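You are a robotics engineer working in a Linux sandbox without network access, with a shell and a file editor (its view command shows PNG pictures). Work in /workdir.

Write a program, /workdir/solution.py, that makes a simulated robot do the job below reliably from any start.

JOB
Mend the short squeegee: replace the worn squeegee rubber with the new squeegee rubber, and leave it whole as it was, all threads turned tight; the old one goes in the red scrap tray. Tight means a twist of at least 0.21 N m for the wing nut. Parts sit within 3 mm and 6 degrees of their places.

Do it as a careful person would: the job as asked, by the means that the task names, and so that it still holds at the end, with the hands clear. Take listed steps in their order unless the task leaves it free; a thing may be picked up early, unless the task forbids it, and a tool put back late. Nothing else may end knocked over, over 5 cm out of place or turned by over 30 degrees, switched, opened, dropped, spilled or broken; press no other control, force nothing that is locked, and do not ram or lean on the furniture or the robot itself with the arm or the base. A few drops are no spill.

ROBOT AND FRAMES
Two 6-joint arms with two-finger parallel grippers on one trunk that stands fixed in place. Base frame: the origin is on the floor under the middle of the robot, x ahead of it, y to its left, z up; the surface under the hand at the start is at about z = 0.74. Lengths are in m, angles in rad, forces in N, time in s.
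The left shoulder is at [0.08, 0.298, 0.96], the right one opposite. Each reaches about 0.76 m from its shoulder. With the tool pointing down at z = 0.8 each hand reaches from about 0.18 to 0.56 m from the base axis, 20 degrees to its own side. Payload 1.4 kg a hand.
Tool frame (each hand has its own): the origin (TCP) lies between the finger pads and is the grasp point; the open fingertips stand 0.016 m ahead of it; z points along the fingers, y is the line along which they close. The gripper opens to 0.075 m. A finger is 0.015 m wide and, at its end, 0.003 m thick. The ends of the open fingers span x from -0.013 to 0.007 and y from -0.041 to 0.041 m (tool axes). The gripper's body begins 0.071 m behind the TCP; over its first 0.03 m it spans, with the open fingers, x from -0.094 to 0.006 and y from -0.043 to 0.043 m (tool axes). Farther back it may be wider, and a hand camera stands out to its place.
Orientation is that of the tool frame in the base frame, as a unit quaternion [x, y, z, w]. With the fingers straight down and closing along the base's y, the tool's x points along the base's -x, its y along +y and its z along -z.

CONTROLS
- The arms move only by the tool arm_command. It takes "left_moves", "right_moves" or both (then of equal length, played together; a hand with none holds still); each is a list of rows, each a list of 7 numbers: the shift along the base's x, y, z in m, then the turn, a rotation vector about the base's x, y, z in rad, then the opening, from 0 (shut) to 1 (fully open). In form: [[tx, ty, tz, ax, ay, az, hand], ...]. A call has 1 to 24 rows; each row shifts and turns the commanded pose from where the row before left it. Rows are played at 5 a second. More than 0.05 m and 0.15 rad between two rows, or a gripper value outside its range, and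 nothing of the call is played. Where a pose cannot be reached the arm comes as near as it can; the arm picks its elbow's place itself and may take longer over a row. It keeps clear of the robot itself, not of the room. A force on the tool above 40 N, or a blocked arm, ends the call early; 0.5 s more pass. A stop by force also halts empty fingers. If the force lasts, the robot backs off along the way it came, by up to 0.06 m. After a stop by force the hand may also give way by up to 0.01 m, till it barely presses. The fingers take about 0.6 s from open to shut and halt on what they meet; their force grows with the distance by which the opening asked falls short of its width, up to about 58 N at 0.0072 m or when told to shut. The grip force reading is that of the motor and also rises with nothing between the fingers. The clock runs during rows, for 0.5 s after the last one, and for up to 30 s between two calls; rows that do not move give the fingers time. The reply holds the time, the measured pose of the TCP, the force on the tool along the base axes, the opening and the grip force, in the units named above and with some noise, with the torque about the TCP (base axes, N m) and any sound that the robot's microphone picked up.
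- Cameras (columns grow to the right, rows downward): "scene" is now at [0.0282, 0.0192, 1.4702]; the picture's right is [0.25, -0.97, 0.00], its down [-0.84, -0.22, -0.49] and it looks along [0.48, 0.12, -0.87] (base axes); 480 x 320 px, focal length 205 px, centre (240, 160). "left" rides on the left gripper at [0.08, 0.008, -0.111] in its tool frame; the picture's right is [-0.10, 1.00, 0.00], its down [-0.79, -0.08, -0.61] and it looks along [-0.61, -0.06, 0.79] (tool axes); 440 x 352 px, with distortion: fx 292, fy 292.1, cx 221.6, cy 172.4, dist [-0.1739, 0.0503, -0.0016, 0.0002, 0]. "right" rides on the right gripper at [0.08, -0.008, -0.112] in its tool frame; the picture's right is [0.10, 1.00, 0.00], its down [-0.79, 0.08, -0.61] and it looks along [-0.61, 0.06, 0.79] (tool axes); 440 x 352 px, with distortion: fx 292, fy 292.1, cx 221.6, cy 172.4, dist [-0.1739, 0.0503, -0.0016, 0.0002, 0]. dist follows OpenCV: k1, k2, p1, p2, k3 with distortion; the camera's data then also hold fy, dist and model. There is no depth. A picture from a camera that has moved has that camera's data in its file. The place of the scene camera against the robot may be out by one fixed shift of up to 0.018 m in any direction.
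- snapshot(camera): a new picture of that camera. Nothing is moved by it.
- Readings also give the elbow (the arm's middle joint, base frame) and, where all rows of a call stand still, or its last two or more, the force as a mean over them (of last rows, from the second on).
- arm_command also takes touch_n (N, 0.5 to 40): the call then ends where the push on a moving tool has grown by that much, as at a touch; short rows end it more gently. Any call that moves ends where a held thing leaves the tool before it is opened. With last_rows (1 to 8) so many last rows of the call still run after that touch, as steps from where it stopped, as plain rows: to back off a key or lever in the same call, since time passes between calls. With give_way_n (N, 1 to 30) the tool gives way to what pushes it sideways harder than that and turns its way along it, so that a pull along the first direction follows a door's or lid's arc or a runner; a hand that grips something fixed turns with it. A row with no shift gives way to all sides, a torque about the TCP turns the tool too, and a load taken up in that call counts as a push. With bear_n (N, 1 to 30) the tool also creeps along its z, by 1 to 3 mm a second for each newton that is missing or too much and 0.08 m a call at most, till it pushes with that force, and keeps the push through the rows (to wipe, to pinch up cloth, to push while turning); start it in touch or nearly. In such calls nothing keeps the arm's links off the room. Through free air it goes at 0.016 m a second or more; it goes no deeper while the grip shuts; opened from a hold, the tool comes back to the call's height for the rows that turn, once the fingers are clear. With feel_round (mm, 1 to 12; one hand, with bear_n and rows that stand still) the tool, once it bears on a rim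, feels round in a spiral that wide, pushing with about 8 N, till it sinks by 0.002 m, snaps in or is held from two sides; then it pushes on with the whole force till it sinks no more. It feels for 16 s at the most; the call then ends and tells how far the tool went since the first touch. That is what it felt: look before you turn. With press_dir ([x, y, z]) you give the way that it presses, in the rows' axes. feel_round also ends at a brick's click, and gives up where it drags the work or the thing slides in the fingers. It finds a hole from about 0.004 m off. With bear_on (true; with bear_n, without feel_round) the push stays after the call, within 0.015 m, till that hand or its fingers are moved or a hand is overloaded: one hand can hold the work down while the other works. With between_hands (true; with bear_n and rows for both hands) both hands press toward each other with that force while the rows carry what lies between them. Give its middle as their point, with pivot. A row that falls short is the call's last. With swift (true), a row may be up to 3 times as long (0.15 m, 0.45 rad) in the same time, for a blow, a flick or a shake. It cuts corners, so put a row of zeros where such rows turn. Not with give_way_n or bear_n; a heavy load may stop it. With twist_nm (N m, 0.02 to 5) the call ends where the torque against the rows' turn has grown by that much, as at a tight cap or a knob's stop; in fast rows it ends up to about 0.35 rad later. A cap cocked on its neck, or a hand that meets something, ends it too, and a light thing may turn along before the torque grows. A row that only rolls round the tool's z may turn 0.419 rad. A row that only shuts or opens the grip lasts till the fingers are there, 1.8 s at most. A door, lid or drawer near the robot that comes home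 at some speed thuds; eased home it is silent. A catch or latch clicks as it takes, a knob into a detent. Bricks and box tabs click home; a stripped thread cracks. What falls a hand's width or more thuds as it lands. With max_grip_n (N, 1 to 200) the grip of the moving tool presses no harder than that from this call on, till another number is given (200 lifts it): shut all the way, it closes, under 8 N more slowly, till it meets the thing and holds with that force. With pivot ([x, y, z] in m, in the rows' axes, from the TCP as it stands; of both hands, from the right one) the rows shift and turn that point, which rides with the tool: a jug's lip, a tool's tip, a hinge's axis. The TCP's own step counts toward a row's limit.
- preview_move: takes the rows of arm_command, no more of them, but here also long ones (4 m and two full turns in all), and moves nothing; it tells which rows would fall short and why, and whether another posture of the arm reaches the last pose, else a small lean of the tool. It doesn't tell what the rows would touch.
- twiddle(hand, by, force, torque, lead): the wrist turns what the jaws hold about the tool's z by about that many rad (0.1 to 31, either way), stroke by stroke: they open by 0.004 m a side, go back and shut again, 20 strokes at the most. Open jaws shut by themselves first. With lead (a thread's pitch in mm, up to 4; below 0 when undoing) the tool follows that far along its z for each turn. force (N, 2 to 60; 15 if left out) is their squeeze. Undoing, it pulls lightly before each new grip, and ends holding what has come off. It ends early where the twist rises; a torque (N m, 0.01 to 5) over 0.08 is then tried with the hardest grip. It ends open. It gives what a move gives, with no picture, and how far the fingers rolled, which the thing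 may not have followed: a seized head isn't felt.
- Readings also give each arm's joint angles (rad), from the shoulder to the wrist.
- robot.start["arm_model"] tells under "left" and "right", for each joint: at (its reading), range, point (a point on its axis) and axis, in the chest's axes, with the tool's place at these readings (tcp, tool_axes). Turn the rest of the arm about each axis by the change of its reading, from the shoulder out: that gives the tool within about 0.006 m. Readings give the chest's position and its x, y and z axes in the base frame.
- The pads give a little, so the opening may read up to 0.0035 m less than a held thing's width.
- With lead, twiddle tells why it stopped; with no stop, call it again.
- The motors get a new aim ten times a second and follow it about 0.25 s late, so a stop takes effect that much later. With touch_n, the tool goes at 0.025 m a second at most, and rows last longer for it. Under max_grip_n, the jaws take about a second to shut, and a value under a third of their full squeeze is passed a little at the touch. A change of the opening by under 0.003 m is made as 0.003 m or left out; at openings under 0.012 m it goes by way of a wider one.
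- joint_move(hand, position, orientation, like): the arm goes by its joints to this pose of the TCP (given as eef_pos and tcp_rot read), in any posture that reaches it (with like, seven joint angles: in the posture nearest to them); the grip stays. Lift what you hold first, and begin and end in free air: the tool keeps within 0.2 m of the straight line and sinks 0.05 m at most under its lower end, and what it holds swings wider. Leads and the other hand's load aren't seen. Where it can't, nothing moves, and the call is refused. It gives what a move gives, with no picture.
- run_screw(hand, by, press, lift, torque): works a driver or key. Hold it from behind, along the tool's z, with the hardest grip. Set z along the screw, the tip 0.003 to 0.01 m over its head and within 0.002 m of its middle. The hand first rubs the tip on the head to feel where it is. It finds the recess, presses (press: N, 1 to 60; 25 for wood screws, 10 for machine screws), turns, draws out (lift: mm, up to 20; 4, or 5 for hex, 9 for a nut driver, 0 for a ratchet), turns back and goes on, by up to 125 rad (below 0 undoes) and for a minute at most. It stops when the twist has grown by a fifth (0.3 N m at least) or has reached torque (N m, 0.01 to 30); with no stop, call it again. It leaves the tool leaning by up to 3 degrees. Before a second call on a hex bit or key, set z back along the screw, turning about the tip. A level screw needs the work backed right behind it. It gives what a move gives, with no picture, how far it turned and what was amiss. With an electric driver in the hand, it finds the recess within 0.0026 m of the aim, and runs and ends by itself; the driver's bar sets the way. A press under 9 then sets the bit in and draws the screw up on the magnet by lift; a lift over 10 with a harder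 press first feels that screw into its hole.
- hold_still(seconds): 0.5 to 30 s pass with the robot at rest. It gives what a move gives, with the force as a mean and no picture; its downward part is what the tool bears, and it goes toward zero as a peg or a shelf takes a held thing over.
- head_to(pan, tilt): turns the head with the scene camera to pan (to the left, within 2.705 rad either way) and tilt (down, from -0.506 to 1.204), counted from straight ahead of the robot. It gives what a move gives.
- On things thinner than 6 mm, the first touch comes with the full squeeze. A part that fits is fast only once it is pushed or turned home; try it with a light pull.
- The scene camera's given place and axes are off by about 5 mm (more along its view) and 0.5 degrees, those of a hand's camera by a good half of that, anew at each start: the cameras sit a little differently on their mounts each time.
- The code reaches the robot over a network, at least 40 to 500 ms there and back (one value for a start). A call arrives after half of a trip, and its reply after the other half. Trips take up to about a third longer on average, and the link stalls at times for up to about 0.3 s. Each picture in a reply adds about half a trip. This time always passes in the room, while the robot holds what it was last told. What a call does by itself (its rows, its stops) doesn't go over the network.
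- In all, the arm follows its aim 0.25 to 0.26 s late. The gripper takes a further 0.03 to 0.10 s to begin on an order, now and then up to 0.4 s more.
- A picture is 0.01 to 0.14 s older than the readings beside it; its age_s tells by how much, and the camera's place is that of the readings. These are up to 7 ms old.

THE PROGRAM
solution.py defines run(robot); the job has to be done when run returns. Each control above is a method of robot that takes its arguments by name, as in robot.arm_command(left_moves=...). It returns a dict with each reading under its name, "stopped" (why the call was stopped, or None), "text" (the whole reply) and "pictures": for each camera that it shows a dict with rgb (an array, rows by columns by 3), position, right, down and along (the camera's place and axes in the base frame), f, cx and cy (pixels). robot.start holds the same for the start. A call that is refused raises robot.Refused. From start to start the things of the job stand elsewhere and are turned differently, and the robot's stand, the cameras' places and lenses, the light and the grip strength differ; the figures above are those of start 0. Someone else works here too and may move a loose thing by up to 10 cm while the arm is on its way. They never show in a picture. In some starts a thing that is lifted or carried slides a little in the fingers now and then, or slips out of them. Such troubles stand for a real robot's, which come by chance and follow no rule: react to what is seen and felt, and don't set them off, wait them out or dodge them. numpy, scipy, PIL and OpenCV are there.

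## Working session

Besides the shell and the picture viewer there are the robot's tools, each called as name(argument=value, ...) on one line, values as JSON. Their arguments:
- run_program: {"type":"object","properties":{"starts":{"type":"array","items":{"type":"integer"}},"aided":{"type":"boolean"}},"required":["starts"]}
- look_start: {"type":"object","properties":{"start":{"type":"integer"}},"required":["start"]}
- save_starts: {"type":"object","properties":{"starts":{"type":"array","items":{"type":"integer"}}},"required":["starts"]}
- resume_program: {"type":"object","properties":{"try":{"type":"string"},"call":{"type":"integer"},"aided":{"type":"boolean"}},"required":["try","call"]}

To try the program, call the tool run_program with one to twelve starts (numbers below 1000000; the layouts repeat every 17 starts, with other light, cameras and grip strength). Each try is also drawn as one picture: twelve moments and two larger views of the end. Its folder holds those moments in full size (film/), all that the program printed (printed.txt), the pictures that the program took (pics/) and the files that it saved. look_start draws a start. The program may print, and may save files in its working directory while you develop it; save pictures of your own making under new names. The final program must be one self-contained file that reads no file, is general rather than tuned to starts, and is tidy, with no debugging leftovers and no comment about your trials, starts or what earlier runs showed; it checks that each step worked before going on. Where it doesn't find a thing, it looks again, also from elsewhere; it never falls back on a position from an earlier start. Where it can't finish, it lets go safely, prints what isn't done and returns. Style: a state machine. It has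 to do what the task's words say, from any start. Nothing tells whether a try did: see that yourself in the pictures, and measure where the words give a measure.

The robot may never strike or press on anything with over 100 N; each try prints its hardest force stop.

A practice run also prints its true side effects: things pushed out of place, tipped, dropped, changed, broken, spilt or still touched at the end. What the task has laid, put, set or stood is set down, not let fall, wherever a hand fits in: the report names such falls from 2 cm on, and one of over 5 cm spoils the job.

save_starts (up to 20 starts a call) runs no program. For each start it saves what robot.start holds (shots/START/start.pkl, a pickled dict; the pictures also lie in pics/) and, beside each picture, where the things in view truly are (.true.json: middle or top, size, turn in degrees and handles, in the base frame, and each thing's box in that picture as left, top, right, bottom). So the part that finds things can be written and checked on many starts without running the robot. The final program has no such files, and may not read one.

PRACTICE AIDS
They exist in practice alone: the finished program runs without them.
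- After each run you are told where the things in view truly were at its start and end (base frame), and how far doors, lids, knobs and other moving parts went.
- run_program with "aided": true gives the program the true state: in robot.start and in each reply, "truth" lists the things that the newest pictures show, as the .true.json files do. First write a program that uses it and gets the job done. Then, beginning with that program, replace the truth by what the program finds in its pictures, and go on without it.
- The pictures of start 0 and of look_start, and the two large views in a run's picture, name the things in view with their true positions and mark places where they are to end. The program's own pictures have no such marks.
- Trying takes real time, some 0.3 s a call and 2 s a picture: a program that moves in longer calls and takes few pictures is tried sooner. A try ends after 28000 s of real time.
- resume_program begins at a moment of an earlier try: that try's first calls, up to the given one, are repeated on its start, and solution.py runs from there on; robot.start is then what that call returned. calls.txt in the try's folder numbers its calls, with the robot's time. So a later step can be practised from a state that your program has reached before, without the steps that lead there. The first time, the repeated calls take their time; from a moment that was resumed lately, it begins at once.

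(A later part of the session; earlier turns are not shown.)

```bash
cd /workdir && ls && cat build.sh && wc -l src/* && cat solution.py && cat devlib.py
```

```text
__pycache__
build.sh
core.py
dev.py
devlib.py
e1.py
e2.py
e3.py
e4.py
e5.py
ed.py
kin.py
lg.sh
mont.py
my
pics
runs
shots
solution.py
src
start0
t_ba.py
t_bar.py
t_cal.py
t_col.py
t_fing.py
t_fing2.py
t_kin.py
t_map.py
t_nf.py
t_nut.py
t_off.py
t_post.py
t_reach.py
t_reach2.py
t_reach3.py
t_reg.py
t_sl.py
t_slab.py
t_st.py
t_st2.py
t_stud.py
t_tip.py
t_tray.py
t_wide.py
t_z.py
vis.py
zoom.py
#!/bin/bash
cd /workdir; cat src/[a-y]_*.py > core.py
  133 src/a_base.py
  319 src/b_view.py
  173 src/c_board.py
  240 src/d_arm.py
  197 src/e_cell.py
  258 src/f_parts.py
  547 src/g_job.py
 1867 total
import sys; sys.path.insert(0,'/workdir')
from devlib import *
def run(robot): drive(robot,'/workdir/runs/025_start9/s_584.pkl',until='fit_nut')
import sys, pickle, time, traceback, builtins, os, glob
sys.path.insert(0,'/workdir')
import numpy as np
np.set_printoptions(suppress=True,linewidth=170,precision=2)
import core
from core import *
_f=open('dev.txt','w')
SPY=[None]
def log(*a,end='\n'):
    _f.write((f'[{SPY[0].n}] ' if SPY[0] and log.fresh else '')+' '.join(str(x) for x in a)+end); _f.flush(); log.fresh=end=='\n'
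log.fresh=True
core.print=log
class Spy:
    def __init__(s,robot): s._r=robot; s.start=robot.start; s.Refused=robot.Refused; s.n=0; s.truth=None; s.clock=0; SPY[0]=s; s.pics=0
    def __getattr__(s,name):
        f=getattr(s._r,name)
        def g(**kw):
            r=f(**kw); s.n+=1
            if r.get('truth'): s.truth=r['truth']
            if r.get('pictures'): s.pics+=1
            s.clock=r.get('clock',s.clock)
            if r.get('stopped'): log('STOP',r['stopped'],r['text'][:200].replace('\n',' '))
            for k in r:
                if 'sound' in k or 'heard' in k: log('SOUND',r[k])
            return r
        return g
U=np.repeat([1e3,1/DEG],3)
def PP(T): return np.r_[T[:3,3]*1e3,turn_of(T[:3,:3])/DEG]
def things(robot,*names):
    return [(t['name'][:9],[round(x*1000) for x in t['centre']],round(t['yaw']),t['tilt']) for t in (robot.truth or []) if 'centre' in t and any(n in t['name'] for n in names)]
def attach(job,robot):
    job.robot=robot
    for h in job.hands: h.robot=robot
def slim(v):
    import copy
    v=copy.copy(v); v.log=v.warmth=v.greenness=v.lightness=v.tensor=None; return v
def fat(v):
    v.log = np.log(v.rgb.astype(np.float32) + 8); soft = cv2.GaussianBlur(v.log, (0, 0), 0.8)
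    v.warmth = soft[..., 0] - soft[..., 2]; v.greenness = soft[..., 1] - (soft[..., 0] + soft[..., 2]) / 2; v.lightness = soft.mean(2); return v
def save(job,name):
    r=job.robot; job.calls=r.n; attach(job,None)
    views=job.board.views; sights=[h.sights for h in job.hands]
    if len(glob.glob('s_*.pkl')): 
        job.board.views=[]
        for h in job.hands: h.sights=[]
    pickle.dump(job,open(name,'wb')); attach(job,r); job.board.views=views
    for h,s in zip(job.hands,sights): h.sights=s
def load(path,robot):
    job=pickle.load(open(path,'rb')); attach(job,robot); robot.n=job.calls; return job
VIEWS=[]
_look=Cell.look
def look(self,hand):
    v=_look(self,hand); VIEWS.append((self.robot.n,getattr(self,'state',''),hand.side,slim(v)))
    log('   look',hand.side[0],'' if v.sure else 'UNSURE',v.tool[:3,3]*1e3,'miss',hand.miss()*U,'F',hand.force,'w',hand.width,things(self.robot,*WATCH.get(self.state,('nut',))) if self.robot.truth else '')
    return v
WATCH={'remove_bar':('bar','holder'),'scrap_old':('worn','holder','tray'),'fit_new':('new','holder'),'fit_bar':('bar','new','holder')}
Cell.look=look
_swing=Handling.swing
SPYSWING=[False]
def swing(self,hand,nut,angle,**o):
    why=_swing(self,hand,nut,angle,**o)
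    if SPYSWING[0] and abs(angle)>1:
        self.robot.snapshot(camera=hand.side); log(things(self.robot,'holder'),end=' ')
    return why
Handling.swing=swing
def drive(robot,path=None,until=None,patch=None):
    robot=Spy(robot); t=time.time()
    try:
        job=load(path,robot) if path else Job(robot)
        if patch: patch(job)
        while job.state in job.STEPS and job.state!=until:
            log('=== STATE',job.state,job.nut.end,'clock',robot.clock,'pics',robot.pics,'real %.0f'%(time.time()-t))
            job.step()
            save(job,f's_{robot.n}.pkl')
        if job.state!=until: job.finish()
        log('=== END',job.state,'clock',robot.clock,'pics',robot.pics,'real %.0f'%(time.time()-t),job.failures)
        print(job.state,job.failures)
    except Exception: log(traceback.format_exc()); print('EXC')
    pickle.dump(VIEWS,open('views.pkl','wb'))
```

```bash
cd /workdir && cat src/g_job.py | head -520
```

```text
# ---------------------------------------------------------------- handling

class Handling(Cell):
    """Finding, taking, carrying and setting down parts, and turning nuts."""
    FEELERS = np.array([(0, 0), (0, 0), (0, 0), (0, 1), (0, -1), (1, 0), (-1, 0), (0, 2), (0, -2)]) * 0.001

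    def __init__(self, robot):
        super().__init__(robot)
        self.holder = Holder()
        self.bar = Slab("clamp bar", "dark", BAR_HALF, 0.0, RUBBER_TOP)
        self.old = Slab("worn rubber", "orange", RUBBER_HALF, RUBBER_HOLE_X, PLATE_TOP)
        self.new = Slab("new rubber", "green", RUBBER_HALF, RUBBER_HOLE_X)
        self.tray = Tray()
        self.nuts = [Nut(1), Nut(-1)]
        self.nuts[0].twin, self.nuts[1].twin = self.nuts[::-1]

    # -- finding

    def find(self, part, holding=None):
        """Looks for a part from more and more places round where it was last seen."""
        grid = [np.array([x, y]) for x in (-0.17, -0.08, 0.02) for y in np.arange(-0.3, 0.31, 0.1)]
        for place in [part.T[:2, 3]] + sorted(grid, key=lambda p: np.linalg.norm(p - part.T[:2, 3]))[:12]:
            if holding:
                hand, pose = holding, np.r_[place, holding.pose[2:]]
            else:
                hand = min(self.hands, key=lambda h: np.linalg.norm(place - h.shoulder()[:2]) + 0.04 * h.parked)
                pose = np.r_[min(place[0], 0.05), place[1], 0.1, hand.bearing(place), LEAN]
            self.travel(hand, self.within_reach(hand, pose), None if holding else FULL_OPEN)
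            if part.spot([self.look_past_load(hand)], 0.14 + np.linalg.norm(place - part.T[:2, 3])):
                return
        raise Trouble(f"the {part.name} was not found")

    def look_past_load(self, hand):
        view = self.look(hand)
        if hand.load:
            hand.load.follow(view)
            view.hidden = view.hidden | hand.load.cover(view)
        return view

    def room(self, part, T):
        """The gap that is left between the open fingers round the part at T and the nearest other thing."""
        def spine(thing, F):
            if isinstance(thing, Nut):
                return F[None, :2, 3]
            return apply(F @ thing.middle, np.outer(np.linspace(-1, 1, 17), thing.half * (0, 1, 0)))[:, :2]

        others = [(spine(p, p.T), p.opening / 2) for p in (self.bar, self.old, self.new, self.tray, *self.nuts) if p is not part]
        others += [(spine(self.bar, frame((x, 0, 0))), 0.025) for x in (-RUBBER_HOLE_X, HANDLE_X)]
        return min(np.linalg.norm(spine(part, T)[:, None] - points, axis=-1).min() - half for points, half in others) - part.opening / 2

    def free_places(self, part):
        """Frames on the bare board before the squeegee, clear of the other parts, the handiest first."""
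        if isinstance(part, Nut):
            wish, places = (-0.075, 0.06 * part.end), [frame((x, y, 0)) for x in (-0.075, -0.125) for y in np.arange(-0.18, 0.19, 0.03)]
        else:
            wish, places = (-0.13, 0.0), [frame((x - part.middle[0, 3], y, 0)) for x in (-0.13, -0.08) for y in np.arange(-0.24, 0.25, 0.04)]
        return sorted((T for T in places if self.room(part, T) > 0.008), key=lambda T: np.linalg.norm(T[:2, 3] - wish))

    # -- taking

    def holding(self, part):
        return next((hand for hand in self.hands if hand.load is part), None)

    def goal_for(self, grip, part, goal):
        """A nut may face any way at its goal: it is turned to suit the wrist."""
        if isinstance(part, Nut):
            return flat_frame(*goal[:3, 3], grip.hand.bearing(goal[:3, 3]) - grip.angle)
        return goal

    def plan(self, part, T, goal):
        """The best grip for bringing the part from T to goal, or None."""
        def ease(grip):
            ends = (T, self.goal_for(grip, part, goal))
            poses = [grip.pose(F, up) for F in ends for up in (0, max(0.0, CARRY_HEIGHT - F[2, 3]))]
            return min(0.14, *(grip.hand.margin(p) for p in poses))

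        grips = [(grip, ease(grip)) for hand in self.hands for grip in part.grips(hand)]
        grips = [(grip, spare - grip.cost - 0.015 * grip.hand.parked) for grip, spare in grips if spare > 0.0]
        return max(grips, key=lambda g: g[1], default=(None,))[0]

    def close_in(self, grip, part):
        """Brings the open fingers round the part, looking on the way. Tells whether the part stayed where it was."""
        hand, tolerance = grip.hand, np.array([0.002, 0.002, 0.0014])
        self.travel(hand, grip.pose(part.T, part.height + 0.018), part.opening)
        earlier = []
        for k, above in enumerate([part.height + 0.003] + [0] * 9):
            before, view = part.T, self.look(hand)
            if not part.spot(earlier + [view]):
                self.find(part)
                return False
            if k < 2 and isinstance(part, Nut):
                earlier = [view]
            pose = grip.pose(part.T, above)
            off = gap(hand.frame_of(pose), view.tool)
            if apart(part.T, before) > 0.008:
                print(f"the {part.name} is {apart(part.T, before) * 1000:.0f} mm from where it was")
                return False
            if k > 1 and (abs(off[:3]) < tolerance * (1 + (k - 2) / 8)).all():
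                return True
            if k > 1 and hand.force[2] > 12 and off[2] < -0.002:
                self.draw_clear(grip, part)
                return False
            self.check(hand, hand.correct(pose, np.array([0.7, 0.7, 0.8]) / max(1, k / 4)))
        raise Trouble(f"the fingers did not get round the {part.name}")

    def draw_clear(self, grip, part):
        """Makes room for the fingers: their tips press on a slab and draw it away from what it lies against."""
        hand, top = grip.hand, apply(part.T, (grip.point[0], 0, part.height))
        self.keep_place(hand)
        if isinstance(part, Nut) or np.linalg.norm(part.T[:2, 3]) < 0.004:
            raise Trouble(f"something bars the fingers' way to the {part.name}")
        ways = [0.025 * np.array([np.cos(a), np.sin(a), 0]) for a in np.arange(0, 360, 30) * DEG]
        way = max((w for w in ways if BOARD_FRONT + 0.015 < (top + w)[0] < 0.13), key=lambda w: self.room(part, frame(w) @ part.T))
        self.travel(hand, np.r_[top + (0, 0, 0.018), hand.pose[3:]], 0.006)
        self.look(hand)
        self.lower(hand, np.r_[top, hand.pose[3:]])
        self.keep_place(hand)
        self.check(hand, hand.move(hand.shifted(z=-BEAR_DOWN), hand.shifted(*way[:2] * 1.2, -BEAR_DOWN), pace=0.003, rest=1))
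        self.keep_place(hand)
        self.find(part)

    def pick(self, part, goal):
        """Takes the part with a hand that can bring it to goal, and lifts it. Returns that hand."""
        if self.holding(part):
            return self.holding(part)
        for _ in range(6):
            if part.lost:
                self.find(part)
            grip = self.plan(part, part.T, goal)
            if grip is None:
                self.hand_over(part, goal)
            elif self.close_in(grip, part):
                break
        else:
            raise Trouble(f"the {part.name} could not be taken")
        hand = grip.hand
        self.check(hand, hand.jaws(0, max_grip_n=FULL_GRIP))
        if not -0.0035 < hand.width - part.width < 0.0015:
            raise Trouble(f"the grip missed the {part.name}")
        part.take(self.look(hand))
        hand.load = part
        self.keep_place(hand)
        self.rise(hand, CARRY_HEIGHT + GRIP_HEIGHT)
        return hand

    def keep_place(self, hand):
        """Makes the place where the tool has come to rest its commanded one, with no push to either side."""
        hand.pose = np.r_[hand.where()[:3, 3], hand.pose[3:]]
        hand.trim = np.r_[-hand.unread[:3], hand.trim[3:]]

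    def hand_over(self, part, goal):
        """Brings a part to a place from which the other hand can take it on to goal."""
        for place in self.free_places(part):
            if self.plan(part, part.T, place) and self.plan(part, place, goal):
                return self.set_down(self.pick(part, place), place)
        raise Trouble(f"the {part.name} is out of reach")

    # -- placing

    def pose_for(self, hand, goal, z=None):
        """The hand's pose that puts its load at goal, or over it at the height z."""
        part = hand.load
        goal = flat_frame(*goal[:2, 3], goal[2, 3] if z is None else z, yaw_of(goal))
        if isinstance(part, Nut):
            goal = flat_frame(*goal[:3, 3], hand.bearing(goal[:3, 3]) - yaw_of(inv(part.held)))
        return pose_of(goal @ inv(part.held), hand.bearing(goal[:3, 3]))

    def let_go(self, hand):
        part, hand.load = hand.load, None
        part.T = level(hand.where() @ part.held)
        self.keep_place(hand)
        self.check(hand, hand.jaws(hand.width + 0.011))
        self.check(hand, hand.move(hand.shifted(z=0.012), pace=0.003, rest=1))
        return part

    def set_down(self, hand, goal):
        """Carries the load to goal, lowers it until it rests, and lets go."""
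        part = hand.load
        self.travel(hand, self.pose_for(hand, goal, goal[2, 3] + 0.025))
        known = part.follow(self.look(hand))
        self.check(hand, hand.correct(self.pose_for(hand, goal, goal[2, 3] + 0.012)))
        self.check(hand, hand.correct(self.pose_for(hand, goal, goal[2, 3] + (0.005 if known else 0.011))))
        self.lower(hand, self.pose_for(hand, goal, goal[2, 3] - 0.0015))
        self.let_go(hand)
        part.T = flat_frame(*part.T[:2, 3], goal[2, 3], yaw_of(part.T))
        if not part.spot([self.look(hand)]):
            part.lost = True

    def set_aside(self, part):
        hand = self.holding(part)
        for place in self.free_places(part):
            if hand.margin(self.pose_for(hand, place)) > 0.02 if hand else part.lost or self.plan(part, part.T, place):
                return self.set_down(self.pick(part, place), place)
        raise Trouble(f"there is no free place for the {part.name}")

    def measure_studs(self, hand, end, foot):
        """Finds the stud at that end, or both for 0, from across and from along the squeegee."""
        for height in (0.07, 0.085):
            views = []
            for yaw in (0, -hand.sign * np.pi / 2):
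                self.travel(hand, self.within_reach(hand, (0, end * STUD_Y, height, yaw, LEAN)), FULL_OPEN)
                views.append(self.look(hand))
            if all(view.sure for view in views) and self.holder.spot(views, (end,) if end else (-1, 1), foot):
                return
        raise Trouble("the studs were not made out")

    def enter_studs(self, hand, end):
        """Brings the holes of the load onto the tops of the studs; where it lands on them, it tries again a little aside."""
        part = hand.load
        for feeler in self.FEELERS:
            goal = self.holder.stud(end) @ frame((*feeler, 0))
            self.rise(hand, CARRY_HEIGHT + GRIP_HEIGHT)
            self.check(hand, hand.move(self.pose_for(hand, goal, STUD_TOP + 0.016), pace=0.004))
            self.check(hand, hand.move(self.pose_for(hand, goal, STUD_TOP + 0.011), pace=0.004, rest=2))
            for z in (0.008, 0.0045, 0.0015, -0.003):
                if not part.follow(self.look(hand)) and z > 0.004:
                    return False
                print("over studs", (gap(part.T, goal) * np.repeat([1000, 1 / DEG], 3)).round(2), hand.force)
                self.check(hand, hand.correct(self.pose_for(hand, goal, STUD_TOP + z), (0.8, 0.8, 0.8)))
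            if self.lower(hand, self.pose_for(hand, goal, STUD_TOP - 0.005)) < 0.003:
                hand.pose[:2] -= feeler
                return True
        return False

    def slide_home(self, hand, pose):
        """Lowers the load down the studs to pose, and anew where it catches on their collars. Returns how far above pose it is."""
        short = self.lower(hand, pose)
        for _ in range(5):
            print("short of seat", short, hand.force, hand.miss()[:3] * 1000)
            if short < 0.004:
                break
            self.keep_place(hand)
            self.check(hand, hand.move(hand.shifted(z=0.005), rest=1))
            self.check(hand, hand.correct(np.r_[pose[:2], hand.pose[2:]], (0.8, 0.8, 0)))
            short = self.lower(hand, pose)
        return short

    def put_on_studs(self, part, end, seat):
        """Lowers a part over the stud at that end, or over both for 0, until it rests at the height seat."""
        if not self.holding(part):
            grip = self.plan(part, part.T, self.holder.stud(end, seat))
            self.measure_studs(grip.hand if grip else min(self.hands, key=lambda h: h.parked), end, min(seat, BAR_TOP))
        hand = self.pick(part, self.holder.stud(end, seat))
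        if not end:
            self.travel(hand, self.pose_for(hand, self.holder.stud(0) @ frame((-0.04, 0, 0)), CARRY_HEIGHT))
            part.follow(self.look(hand))
        self.travel(hand, self.pose_for(hand, self.holder.stud(end), CARRY_HEIGHT))
        if not self.enter_studs(hand, end):
            self.set_aside(part)
            raise Trouble(f"the {part.name} did not go onto the studs and was set down")
        if self.slide_home(hand, self.pose_for(hand, self.holder.stud(end), seat - 0.0015)) > 0.013:
            raise Trouble(f"the {part.name} sticks on the studs")
        self.let_go(hand)
        part.T = flat_frame(*self.holder.stud(end)[:2, 3], seat, yaw_of(part.T))
        return hand

    # -- turning nuts

    def turning_hand(self, nut):
        def ease(hand):
            p = self.holder.stud(nut.end, THREAD_START)[:3, 3]
            return min(0.14, *(hand.margin(np.r_[p, hand.bearing(p) + a, LEAN]) for a in (-np.pi / 2, 0, np.pi / 2))) - 0.015 * hand.parked

        return max(self.hands, key=ease)

    def nut_pose(self, hand, nut, angle, above=0.0):
        """The hand's pose at the nut on its stud, turned by angle from the middle of the wrist's range."""
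        x, y, z = nut.T[:3, 3]
        return np.array([x, y, max(z + 0.004, BAR_TOP + 0.0055) + above, hand.bearing(nut.T[:3, 3]) + angle, LEAN])

    def gauge(self, hand, nut):
        """Measures how high a nut sits on its stud and how its wings stand, from two sides.

        Returns the wrist's own friction in turning clockwise from the one to the other."""
        self.travel_short(hand, self.nut_pose(hand, nut, np.pi / 3, 0.018))
        views, drag = [self.look(hand)], []
        for angle in (0, -np.pi / 6, -np.pi / 3):
            self.check(hand, hand.move(self.nut_pose(hand, nut, angle, 0.018), rest=2))
            drag.append(hand.twisting())
        views.append(self.look(hand))
        T = flat_frame(*self.holder.stud(nut.end)[:2, 3], (BAR_TOP + THREAD_START) / 2, yaw_of(nut.T))
        T, fit = nut.match(views, T, 0.003, np.pi / 2, 0.004)
        print(f"nut {nut.end}: {(T[:3, 3] * 1000).round(2)} {yaw_of(T) / DEG:.0f} fit {fit:.2f} drag {np.round(drag, 2)}")
        if fit < 0.22:
            raise Trouble("the wing nut was not seen on its stud")
        nut.T = T
        nut.wound = T[2, 3] if T[2, 3] < THREAD_START - 0.0007 else max(nut.wound, min(T[2, 3], THREAD_START))
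        return np.mean(drag)

    def travel_short(self, hand, pose):
        """Goes to a pose above a nut, directly where the hand is at that nut already."""
        if hand.parked or np.linalg.norm(hand.pose[:2] - pose[:2]) > 0.012:
            return self.travel(hand, pose, SWING_OPEN)
        self.ease_open(hand, SWING_OPEN)
        self.check(hand, hand.move(np.r_[pose[:3], hand.pose[3:]], pace=0.006))
        self.check(hand, hand.move(pose, spin=0.3, rest=1))

    def ease_open(self, hand, opening):
        """Takes the push off whatever the fingers grip, and opens them."""
        self.keep_place(hand)
        self.check(hand, hand.move(hand.shifted(z=-0.001)))
        self.check(hand, hand.jaws(opening, max_grip_n=FULL_GRIP))

    def strokes(self, hand, nut, sense, count):
        """Grips a nut by its hub count times over, and yields each time the angle by which the wrist can turn it.

        The sense is 1 for undoing and -1 for doing up. The hand bears down, and grips hard only where the nut may be
        tight, so that the squeegee stays flat in its cleats."""
        begin = np.clip(wrap(sense * (yaw_of(nut.T) - hand.bearing(nut.T[:3, 3])) + 0.2, np.pi) - 0.2, -np.pi / 2, np.pi / 2)
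        self.check(hand, hand.move(self.nut_pose(hand, nut, sense * begin, 0.018), spin=0.3))
        self.check(hand, hand.move(self.nut_pose(hand, nut, sense * begin, 0.008), pace=0.004, rest=1))
        self.look(hand)
        self.check(hand, hand.correct(self.nut_pose(hand, nut, sense * begin)))
        trim = hand.trim
        for k in range(count):
            pose = self.nut_pose(hand, nut, sense * begin)
            if k:
                self.ease_open(hand, SWING_OPEN)
                above = self.nut_pose(hand, nut, sense * begin, 0.005 - trim[2])
                self.check(hand, hand.move(np.r_[above[:3], hand.pose[3:]], above, pose, trim=trim, pace=0.004, spin=0.35, rest=2))
            first = hand.miss()[:3]
            n = self.settle(hand, pose)
            trim = hand.trim
            print("stroke", k, (first * 1000).round(1), (hand.miss()[:3] * 1000).round(1), n, "trim", (hand.trim * np.repeat([1000, 1 / DEG], 3)).round(1), end=" ")
            self.check(hand, hand.jaws(0, max_grip_n=FULL_GRIP if nut.T[2, 3] < BAR_TOP + PITCH else LIGHT_GRIP))
            if not -0.0035 < hand.width - nut.width < 0.0015:
                raise Trouble(f"the grip missed the hub of the wing nut {hand.width}")
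            self.keep_place(hand)
            self.check(hand, hand.move(hand.shifted(z=-BEAR_DOWN)))
            print("F", hand.force[2], end=" ")
            yield np.pi / 2 - begin
            print("w", hand.width, "F", hand.force, "tw %.2f" % hand.twisting(), "z %.1f" % (1000 * (hand.where()[2, 3] - nut.T[2, 3])))
            begin = -np.pi / 2

    def settle(self, hand, pose):
        """Corrects the hand's place until it is close enough to pose for a grip."""
        for k in range(9):
            off = abs(hand.miss()[:3]) / (0.0018, 0.0018, 0.0013)
            if off.max() < 1 + k / 10:
                return k
            if off.max() > 7:
                break
            self.check(hand, hand.correct(pose, np.array([0.7, 0.7, 0.8]) / (1 + k / 6)))
        raise Trouble("the hand did not come to rest at the wing nut")

    def swing(self, hand, nut, angle, **options):
        """Turns the gripped nut about its stud, and follows its thread. Returns why it ended early, or None."""
        arm, climb, start = hand.where()[:3, 3] - nut.T[:3, 3], angle * PITCH / (2 * np.pi), hand.pose
        poses = [start + np.r_[(turn((0, 0, s * angle)) - np.eye(3)) @ arm + (0, 0, s * climb), s * angle, 0]
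                 for s in np.linspace(0, 1, int(abs(angle) / 0.7) + 2)[1:]]
        why = hand.move(*poses, **options)
        nut.wound = (nut.wound if angle > 0 else nut.T[2, 3]) + (hand.pose[3] - start[3]) * PITCH / (2 * np.pi)
        nut.T = flat_frame(*nut.T[:2, 3], np.clip(nut.wound, BAR_TOP, THREAD_START), hand.pose[3])
        return why

    def undo(self, hand, nut, height):
        """Undoes a nut by half turns until it is wound up to that height."""
        for angle in self.strokes(hand, nut, 1, 20):
            self.check(hand, self.swing(hand, nut, angle, spin=0.33, rest=1))
            if nut.wound > height:
                break

    def run_down(self, hand, nut, count):
        """Does a nut up briskly by half turns. Tells whether it ran freely."""
        return not any(self.swing(hand, nut, -angle, spin=0.3, rest=1, twist_nm=TIGHT * 0.8) for angle in self.strokes(hand, nut, -1, count))

    def tighten(self, hand, nut, drag):
        """Does a nut up in steps that grow shorter as the twist rises. Tells whether it became tight."""
        spare = TIGHT / 4
        for left in self.strokes(hand, nut, -1, 5):
            while left > 1e-6:
                step = min(left, np.clip(0.9 * spare / NUT_STIFFNESS + 2 * DEG, 4 * DEG, 35 * DEG))
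                self.check(hand, self.swing(hand, nut, -step, rest=2))
                left, spare = left - step, min(TIGHT + drag - hand.twisting(), spare + 0.12)
                print("%.0f:%.2f" % (step / DEG, hand.twisting() - drag), end=" ")
                if spare < 0:
                    print("tight")
                    return True
        return False


# ---------------------------------------------------------------- the job

class Job(Handling):
    """The state machine. Each state does one step, checks it, and names the next state."""
    STEPS = {"survey_bench": "find the squeegee and the parts", "unscrew_nut": "unscrew the wing nuts",
             "remove_nut": "take the wing nuts off", "remove_bar": "take the clamp bar off",
             "scrap_old": "put the worn rubber in the scrap tray", "fit_new": "fit the new rubber",
             "fit_bar": "put the clamp bar back", "fit_nut": "put the wing nuts back",
             "tighten_nut": "tighten the wing nuts", "inspect": "check the mended squeegee"}
    TRIES = 8

    def __init__(self, robot):
        super().__init__(robot)
        self.state, self.nut = "survey_bench", self.nuts[0]
        self.mended = False
        self.failures = {}

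    def run(self):
        while self.state in self.STEPS:
            self.step()
        self.finish()

    def step(self):
        try:
            self.state = getattr(self, self.state)()
        except (Trouble, self.robot.Refused) as trouble:
            print(f"{self.STEPS[self.state]}: {trouble}")
            key = self.state, self.nut.end
            self.failures[key] = self.failures.get(key, 0) + 1
            self.recover()
            if self.failures[key] >= self.TRIES:
                names = list(self.STEPS)
                print("not done: " + "; ".join(self.STEPS[name] for name in names[names.index(self.state):]))
                self.state = "given_up"

    def recover(self):
        """Frees a hand that has no load from whatever it grips, and takes it up."""
        for hand in self.hands:
            try:
                if not hand.load and hand.opening < 0.01:
                    self.ease_open(hand, min(FULL_OPEN, max(hand.width + 0.012, 0.03)))
                self.rise(hand, CARRY_HEIGHT + GRIP_HEIGHT)
            except (Trouble, self.robot.Refused) as trouble:
                print(f"raising the {hand.side} hand: {trouble}")

    def finish(self):
        for hand in self.hands:
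            try:
                if hand.load:
                    self.set_aside(hand.load)
                if not hand.parked:
                    self.park(hand)
            except (Trouble, self.robot.Refused) as trouble:
                print(f"clearing the {hand.side} hand: {trouble}")
        if self.state == "done":
            print("done: the new rubber is clamped, both wing nuts are tight, and the worn rubber is in the scrap tray")

    def survey_bench(self):
        self.board = Board()
        for hand in self.hands:
            hand.forget()
        self.find_squeegee_from_afar()
        self.survey()
        for part in (self.new, self.tray):
            part.lost = True
            if not part.spot(self.board.views, 0.36):
                self.find(part)
            print(part.name, (part.T[:3, 3] * 1000).round(1), yaw_of(part.T) / DEG)
        return "unscrew_nut"

    def unscrew_nut(self):
        nut = self.nut
        hand = self.turning_hand(nut)
        for _ in range(5):
            self.gauge(hand, nut)
            if nut.wound > THREAD_CLEARED:
                return "remove_nut"
            self.undo(hand, nut, THREAD_CLEARED)
        raise Trouble("the wing nut does not come free")

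    def remove_nut(self):
        self.set_aside(self.nut)
        if self.nut is self.nuts[0]:
            self.nut = self.nuts[1]
            return "unscrew_nut"
        return "remove_bar"

    def remove_bar(self):
        self.set_aside(self.bar)
        return "scrap_old"

    def place_in_tray(self):
        T = self.tray.T @ frame((-self.old.middle[0, 3], 0, TRAY_FLOOR))
        return min((T, self.old.turned(T)), key=lambda F: abs(wrap(yaw_of(F) - yaw_of(self.old.T))))

    def scrap_old(self):
        hand = self.pick(self.old, self.place_in_tray())
        for _ in range(4):
            before, views = self.tray.T, []
            for shift in ((-0.07, 0.04, 0), (0, 0, 0)):
                self.travel(hand, self.within_reach(hand, self.pose_for(hand, frame(shift) @ self.place_in_tray(), CARRY_HEIGHT)))
                views.append(self.look_past_load(hand))
            if not self.tray.spot(views):
                self.find(self.tray, hand)
            elif apart(self.tray.T, before) < 0.01:
                break
        else:
            raise Trouble("the scrap tray was not made out")
        print("tray", (self.tray.T[:3, 3] * 1000).round(1), yaw_of(self.tray.T) / DEG)
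        if hand.margin(self.pose_for(hand, self.place_in_tray())) < 0:
            self.set_aside(self.old)
            raise Trouble("the scrap tray is out of reach with this grip")
        self.set_down(hand, self.place_in_tray())
        print("old", self.old.lost, (gap(self.old.T, self.place_in_tray()) * np.repeat([1000, 1 / DEG], 3)).round(2))
        if not self.tray.holds(self.old):
            raise Trouble("the worn rubber does not lie in the scrap tray")
        return "inspect" if self.mended else "fit_new"

    def fit_slab(self, part, seat):
        hand = self.put_on_studs(part, 0, seat)
        seen = part.spot([self.look(hand)], 0.03)
        print(part.name, seen, (gap(part.T, self.holder.stud(0, seat)) * np.repeat([1000, 1 / DEG], 3)).round(2))
        if not seen or (abs(gap(part.T, self.holder.stud(0, seat))[:3]) > (0.003, 0.005, 0.004)).any():
            raise Trouble(f"the {part.name} does not lie on its seat")

    def fit_new(self):
        self.fit_slab(self.new, PLATE_TOP)
        return "fit_bar"

    def fit_bar(self):
        self.fit_slab(self.bar, RUBBER_TOP)
        self.nut = self.nuts[1]
        return "fit_nut"

    def fit_nut(self):
        self.put_on_studs(self.nut, self.nut.end, THREAD_START)
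        return "tighten_nut"

    def tighten_nut(self):
```

```bash
cd /workdir && sed -n 520,547p src/g_job.py; cat src/a_base.py src/d_arm.py
```

```text
    def tighten_nut(self):
        nut = self.nut
        hand = self.turning_hand(nut)
        drag = self.gauge(hand, nut)
        for _ in range(6):
            free = int((nut.T[2, 3] - BAR_TOP - 0.0007) / PITCH * 2)
            stiff = not self.run_down(hand, nut, free) if free > 1 else self.tighten(hand, nut, drag)
            drag = self.gauge(hand, nut)
            if stiff and nut.T[2, 3] > BAR_TOP + 0.0012:
                self.undo(hand, nut, nut.wound + 2 * PITCH)
                raise Trouble("the wing nut binds before it is down")
            if stiff and free <= 1:
                self.nut = self.nuts[0]
                return "fit_nut" if nut is self.nuts[1] else "inspect"
        raise Trouble("the wing nut does not become tight")

    def inspect(self):
        self.mended = True
        for part in (self.bar, self.tray, self.old):
            self.find(part)
        print("inspect", (gap(self.bar.T, self.holder.stud(0, RUBBER_TOP)) * np.repeat([1000, 1 / DEG], 3)).round(2))
        if apart(self.bar.T, self.holder.stud(0, RUBBER_TOP)) > 0.008:
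            raise Trouble("the squeegee is not where it was")
        return "done" if self.tray.holds(self.old) else "scrap_old"


def run(robot):
    Job(robot).run()
import cv2
import numpy as np
from scipy.optimize import least_squares
from scipy.spatial.transform import Rotation

# Work frame: origin on the board between the two studs, x toward the handle, y along the bar, z up.
BOARD_TOP = 0.749
BOARD_FRONT = -0.165
STUD_Y = 0.045
STUD_TOP = 0.036
HUB_TOP = 0.009
PLATE_TOP = 0.006
HANDLE_X = 0.047
BAR_HALF = np.array([0.011, 0.08, 0.004])
RUBBER_HALF = np.array([0.0225, 0.08, 0.0045])
RUBBER_HOLE_X = 0.0115
RUBBER_TOP = PLATE_TOP + 2 * RUBBER_HALF[2]
BAR_TOP = RUBBER_TOP + 2 * BAR_HALF[2]
TRAY_HALF = np.array([0.045, 0.1, 0.012])
TRAY_FLOOR = 0.004
THREAD_START = 0.029
THREAD_CLEARED = THREAD_START + 0.0012
PITCH = 0.001
HOLDER_BOX = (np.array([-0.036, -0.092, 0.0]), np.array([0.068, 0.092, 0.036]))
FULL_OPEN = 0.075
TIP = 0.016
DEG = np.pi / 180
LEAN = 10 * DEG
GRIP_HEIGHT = 0.003
CARRY_HEIGHT = 0.047
SWING_OPEN = 0.043
BEAR_DOWN = 0.008
LIGHT_GRIP, FULL_GRIP = 22, 200
TIGHT = 0.42
WRIST_STIFFNESS = 9.7
NUT_STIFFNESS = 0.65
TRIM_LIMIT = np.repeat([0.012, 0.08], 3)


class Trouble(Exception):
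    """A step did not work."""


# ---------------------------------------------------------------- geometry

def turn(w):
    return cv2.Rodrigues(np.asarray(w, float))[0]


def turn_of(R):
    return Rotation.from_matrix(R).as_rotvec()


def frame(p=(0, 0, 0), R=np.eye(3)):
    T = np.eye(4)
    T[:3, :3], T[:3, 3] = R, p
    return T


def twist(x):
    return frame(x[:3], turn(x[3:6]))


def flat_frame(x, y, z, yaw):
    return frame((x, y, z), turn((0, 0, yaw)))


def inv(T):
    return frame(-T[:3, :3].T @ T[:3, 3], T[:3, :3].T)


def apply(T, P):
    return np.asarray(P) @ T[:3, :3].T + T[:3, 3]


def gap(A, B):
    """Shift and turn, in the outer axes, that lead from pose B to pose A."""
    return np.r_[A[:3, 3] - B[:3, 3], turn_of(A[:3, :3] @ B[:3, :3].T)]


def nudged(T, d):
    return frame(T[:3, 3] + d[:3], turn(d[3:6]) @ T[:3, :3])


def yaw_of(T):
    return np.arctan2(-T[0, 1], T[1, 1])


def wrap(angle, period=2 * np.pi):
    return (angle + period / 2) % period - period / 2


def tool_frame(pose):
    """A pose is (x, y, z, yaw, lean): the point between the fingertips, and the lean toward the camera."""
    R = turn((0, 0, pose[3])) @ turn((0, -pose[4], 0)) @ np.diag([-1.0, 1.0, -1.0])
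    return frame(pose[:3], R)


def pose_of(T, near):
    """The pose of a tool frame, with its yaw taken close to near."""
    yaw = near + wrap(yaw_of(T) - near)
    return np.r_[T[:3, 3], yaw, np.arctan2(T[:2, 2] @ (np.cos(yaw), np.sin(yaw)), -T[2, 2])]


def tilt_of(T):
    return np.arccos(np.clip(T[2, 2], -1, 1))


def level(T):
    return flat_frame(*T[:3, 3], yaw_of(T))


def apart(A, B):
    """How far two frames are from each other, their turn counted at the distance of a stud."""
    return np.linalg.norm(gap(A, B) * np.repeat([1, STUD_Y], 3))


def unit(v):
    return v / np.linalg.norm(v, axis=-1, keepdims=True)


def disk(r):
    return cv2.getStructuringElement(cv2.MORPH_ELLIPSE, (2 * r + 1, 2 * r + 1))


def ramp(x, lo, hi):
    return np.clip((x - lo) / (hi - lo), 0, 1).astype(np.float32)


def sample(image, uv):
    return cv2.remap(image, uv.astype(np.float32), None, cv2.INTER_LINEAR, borderMode=cv2.BORDER_REPLICATE)


# ---------------------------------------------------------------- the arms

class Chain:
    """The joints of one arm; its tool frames lie between the fingertips."""

    def __init__(self, model, chest):
        self.used = [i for i, axis in enumerate(model["axis"]) if np.linalg.norm(axis) > 0.5]
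        self.at = np.array(model["at"])[self.used]
        self.range = np.array(model["range"])[self.used]
        self.points = apply(chest, np.array(model["point"])[self.used])
        self.axes = unit(np.array(model["axis"], float)[self.used]) @ chest[:3, :3].T
        axes = Rotation.from_matrix(np.array(model["tool_axes"]).T).as_matrix()
        self.tool = chest @ frame(model["tcp"], axes) @ frame((0, 0, TIP))

    def forward(self, q):
        T, axes, points = np.eye(4), [], []
        for axis, point, angle in zip(self.axes, self.points, q - self.at):
            axes.append(T[:3, :3] @ axis)
            points.append(apply(T, point))
            R = turn(axis * angle)
            T = T @ frame(point - R @ point, R)
        T = T @ self.tool
        return T, np.c_[np.cross(axes, T[:3, 3] - points), axes].T

    def inverse(self, T, q):
        """The joint angles for T, from the guess q, and whether they reach it."""
        for _ in range(40):
            now, J = self.forward(q)
            e = gap(T, now)
            if abs(e).max() < 2e-5:
                return q, True
            step = np.linalg.solve(J.T @ J + 2e-6 * np.eye(6), J.T @ e)
            q = q + step * min(1.0, 0.4 / abs(step).max())
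            q[2] = max(q[2], 0.05)
        return q, False


class Hand:
    """One arm. It learns from its pictures how its true poses differ from its readings."""
    # Joint offsets, sag of three joints, the work frame's place, the tool's seat against its camera.
    SPREAD = np.r_[[0.04] * 6, [0.04] * 3, [0.02] * 3, 0.004, 0.004, 0.06, [0.0008] * 3, [0.005] * 3]

    def __init__(self, robot, side):
        self.robot, self.side = robot, side
        self.sign = 1 if side == "left" else -1
        start = robot.start
        self.chain = Chain(start["arm_model"][side], frame(start["chest position"], np.array(start["chest axes"]).T))
        self.note(start)
        self.aim, self.opening = self.read, self.width
        self.mount = inv(self.read) @ View(start["pictures"][side]).read
        self.load = None
        self.parked = False
        self.pose = np.zeros(5)
        self.forget()

    def forget(self):
        """Begins with the plain readings."""
        self.work = frame((0, 0, -BOARD_TOP))
        self.camera_shift = np.eye(4)
        self.errors, self.unread = np.zeros(len(self.SPREAD)), np.zeros(6)
        self.sights, self.tone = [], None
        self.take_pose()

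    def note(self, reply):
        def value(name):
            return reply[f"{self.side}_{name}"]

        self.reply = reply
        self.read = frame(value("eef_pos"), Rotation.from_quat(value("tcp_rot")).as_matrix()) @ frame((0, 0, TIP))
        self.q = np.array(value("joint angles"))[self.chain.used]
        self.width, self.squeeze = value("width"), value("gripper_force")
        self.force = np.array(reply.get(f"{self.side}_mean force", value("ft_force")))
        self.moment = np.array(value("moment"))

    # -- readings and true poses

    def bend(self, J):
        return self.errors[:6] + np.r_[0, self.errors[6:9] * J[2, 1:4], 0, 0]

    def model(self, read, q):
        """The true pose at a reading, and its derivative by the errors."""
        plain, J = self.chain.forward(q)
        bent, K = self.chain.forward(q + self.bend(J))
        outer = twist(self.errors[9:15]) @ self.work
        T = outer @ bent @ inv(plain) @ read @ twist(self.errors[15:])
        K = np.kron(np.eye(2), outer[:3, :3]) @ K
        lever = np.eye(6)
        lever[:3, 3:] = np.cross(T[:3, 3], np.eye(3))
        return T, np.c_[K, K[:, 1:4] * J[2, 1:4], lever, np.kron(np.eye(2), T[:3, :3])]

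    def reading_for(self, T, q):
        """The reading at which the tool truly is at T, its joint angles, and whether the arm gets there."""
        bent = inv(twist(self.errors[9:15]) @ self.work) @ T @ inv(twist(self.errors[15:]))
        q, reached = self.chain.inverse(bent, q)
        now, J = self.chain.forward(q)
        q = q - self.bend(J)
        return self.chain.forward(q)[0] @ inv(now) @ bent, q, reached

    def believed(self):
        return self.model(self.read, self.q)[0]

    def where(self):
        """The tool's true pose: the readings, and what the last picture showed beyond them."""
        return nudged(self.believed(), self.unread)

    def bears(self):
        """Whether the tool presses down by more than the joints' friction shows."""
        return self.force[2] > 4.5

    def twisting(self):
        """The torque with which the wrist strives to turn clockwise, its own friction included."""
        return (self.moment[2] - gap(self.aim, self.read)[5] * WRIST_STIFFNESS) / 2

    def learn(self, rounds=2):
        noise = np.repeat([0.001, 0.003], 3)
        for _ in range(rounds):
            A, g = np.diag(self.SPREAD ** -2.0), -self.errors / self.SPREAD ** 2
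            for k, (view, q) in enumerate(self.sights):
                T, J = self.model(view.read @ inv(self.mount), q)
                e = gap(self.tool_in(view), T) / noise
                J = J / noise[:, None]
                weight = 1 / (1 + e @ e / 30) if k < len(self.sights) - 1 and len(self.sights) > 8 else 1.0
                A, g = A + weight * J.T @ J, g + weight * J.T @ e
            self.errors = self.errors + np.linalg.solve(A, g)

    def tool_in(self, view):
        return view.T @ inv(self.mount) @ self.camera_shift

    def picture(self):
        """A picture, with the camera's pose as the readings suggest it."""
        view = View(self.robot.snapshot(camera=self.side)["pictures"][self.side])
        view.T = self.model(view.read @ inv(self.mount), self.q)[0] @ inv(self.camera_shift) @ self.mount
        view.tone = self.tone
        return view

    def calibrate_camera(self, views):
        """Finds where the fingertips are before the camera: they alone stay dark in all pictures. Tells whether it did."""
        view, image = views[-1], np.percentile([darkness(v) for v in views], 30, axis=0).astype(np.float32)
        saved, outline = view.T, finger_outline(self.width)
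        view.T = self.mount
        uv, normal = outline_pixels(view, np.eye(4), outline)
        steps = np.stack(np.meshgrid(*[np.arange(-20, 21)] * 2), -1).reshape(-1, 1, 2)
        contrast = sample(image, uv + steps - 2 * normal) - sample(image, uv + steps + 2 * normal)
        best = steps[np.argmax(np.clip(contrast, -30, 30).sum(1)), 0]
        guess = frame(self.mount[:3, :2] @ (best / view.f) * inv(self.mount)[2, 3])
        x, share = fit_outline([(view, image, lambda T: outline, None)], lambda y: guess @ twist(y),
                               np.repeat([0.004, 0.004], 3), (5, 3, 2, 2))
        view.T = saved
        if share > 0.75:
            self.camera_shift = guess @ twist(x)
        return share > 0.75

    # -- reach

    def shoulder(self):
        return apply(self.work, self.chain.points[0] + (0, 0, 0.04))

    def bearing(self, point):
        """The direction from the shoulder to a point; the wrist turns equally far to both sides of it."""
        return np.arctan2(*(point[:2] - self.shoulder()[:2])[::-1])

    def cant(self, pose):
        """The small turn toward the shoulder that keeps the elbow bent at the edge of the arm's reach."""
        arm = apply(tool_frame(pose), (-0.044, 0, -0.25)) - self.shoulder()
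        return unit(np.cross(arm, (0, 0, 1))) * np.clip((np.linalg.norm(arm) - 0.522) / 0.25, 0, 0.1)

    def frame_of(self, pose):
        return nudged(tool_frame(pose), np.r_[0, 0, 0, self.cant(pose)])

    def guess_joints(self, pose):
        bearing = self.bearing(pose)
        return np.array([-self.sign * (bearing - yaw_of(self.work)), 0.7, 1.3, 1.1, np.pi / 2, self.sign * (pose[3] - bearing)])

    def margin(self, pose):
        """How far the joints stay from their limits and the elbow from straight; below zero, out of reach."""
        _, q, reached = self.reading_for(self.frame_of(pose), self.guess_joints(pose))
        spare = np.minimum(q - self.chain.range[:, 0], self.chain.range[:, 1] - q) - 0.05
        return min(spare.min(), (spare[2] - 0.1) / 4 - np.linalg.norm(self.cant(pose))) if reached else -1.0

    # -- moving

    def take_pose(self):
        """Goes on from where the tool is."""
        self.pose = np.r_[pose_of(self.where(), self.sign * (self.q[5] - self.q[0]) + yaw_of(self.work))[:4], self.pose[4]]
        self.trim = gap(self.model(self.aim, self.q)[0], self.frame_of(self.pose))

    def send(self, rows, **options):
        """Plays rows. Returns why they ended early, or None."""
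        for k in range(0, len(rows), 24):
            self.note(self.robot.arm_command(**{f"{self.side}_moves": np.asarray(rows[k:k + 24]).tolist()}, **options))
            why = self.reply["stopped"] or ("out of reach" if "out of reach" in self.reply["text"] else None)
            if why:
                self.note(self.robot.hold_still(seconds=0.5))
                self.aim = self.read
                self.take_pose()
                return why
        return None

    def rows_to(self, pose, trim, pace, spin):
        """The rows that lead to pose. They are rounded as the robot rounds them, so that aim stays its commanded pose."""
        delta, q, rows, back = pose - self.pose, self.q, [], frame((0, 0, -TIP))
        n = int(np.ceil(max(np.linalg.norm(delta[:3]) / pace, np.linalg.norm(delta[3:]) / spin, 1)))
        last = self.aim @ back
        lag = gap(self.reading_for(nudged(self.frame_of(self.pose), self.trim), q)[0] @ back, last)
        for s in np.arange(1, n + 1) / n:
            aim, q, _ = self.reading_for(nudged(self.frame_of(self.pose + s * delta), self.trim + s * (trim - self.trim)), q)
            step = gap(nudged(aim @ back, -lag * (1 - s)), last)
            parts = int(np.ceil(max(np.linalg.norm(step[:3]) / 0.049, np.linalg.norm(step[3:]) / max(0.148, spin * 1.04), 1)))
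            step = np.r_[(step[:3] / parts).round(4), (step[3:] / parts).round(3)]
            rows += [np.r_[step, min(1.0, self.opening / FULL_OPEN)]] * parts
            last = nudged(last, step * parts)
        self.pose, self.trim, self.aim = pose, trim, last @ inv(back)
        return rows

    def move(self, *poses, trim=None, pace=0.035, spin=0.14, rest=0, **options):
        """Goes through the poses in straight lines. Returns why it ended early, or None."""
        rows = []
        for pose in poses:
            rows += self.rows_to(np.array(pose, float), self.trim if trim is None else trim, pace, spin)
        rows += [np.r_[np.zeros(6), rows[-1][6]]] * rest
        if spin > 0.15:
            options["swift"] = True
        return self.send(rows, **options)

    def miss(self):
        return gap(self.frame_of(self.pose), self.where())

    def correct(self, pose, gain=(0.7, 0.7, 0.8)):
        """Goes on to pose, making up for most of what the tool now misses."""
        trim = self.trim + self.miss() * np.r_[gain, 0.6, 0.6, 0.6]
        return self.move(pose, trim=np.clip(trim, -TRIM_LIMIT, TRIM_LIMIT), pace=0.004, rest=2)

    def jaws(self, opening, **options):
        self.opening = opening
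        return self.send([np.r_[np.zeros(6), min(1.0, opening / FULL_OPEN)]], **options)

    def shifted(self, x=0.0, y=0.0, z=0.0, yaw=0.0):
        return self.pose + (x, y, z, yaw, 0)
```

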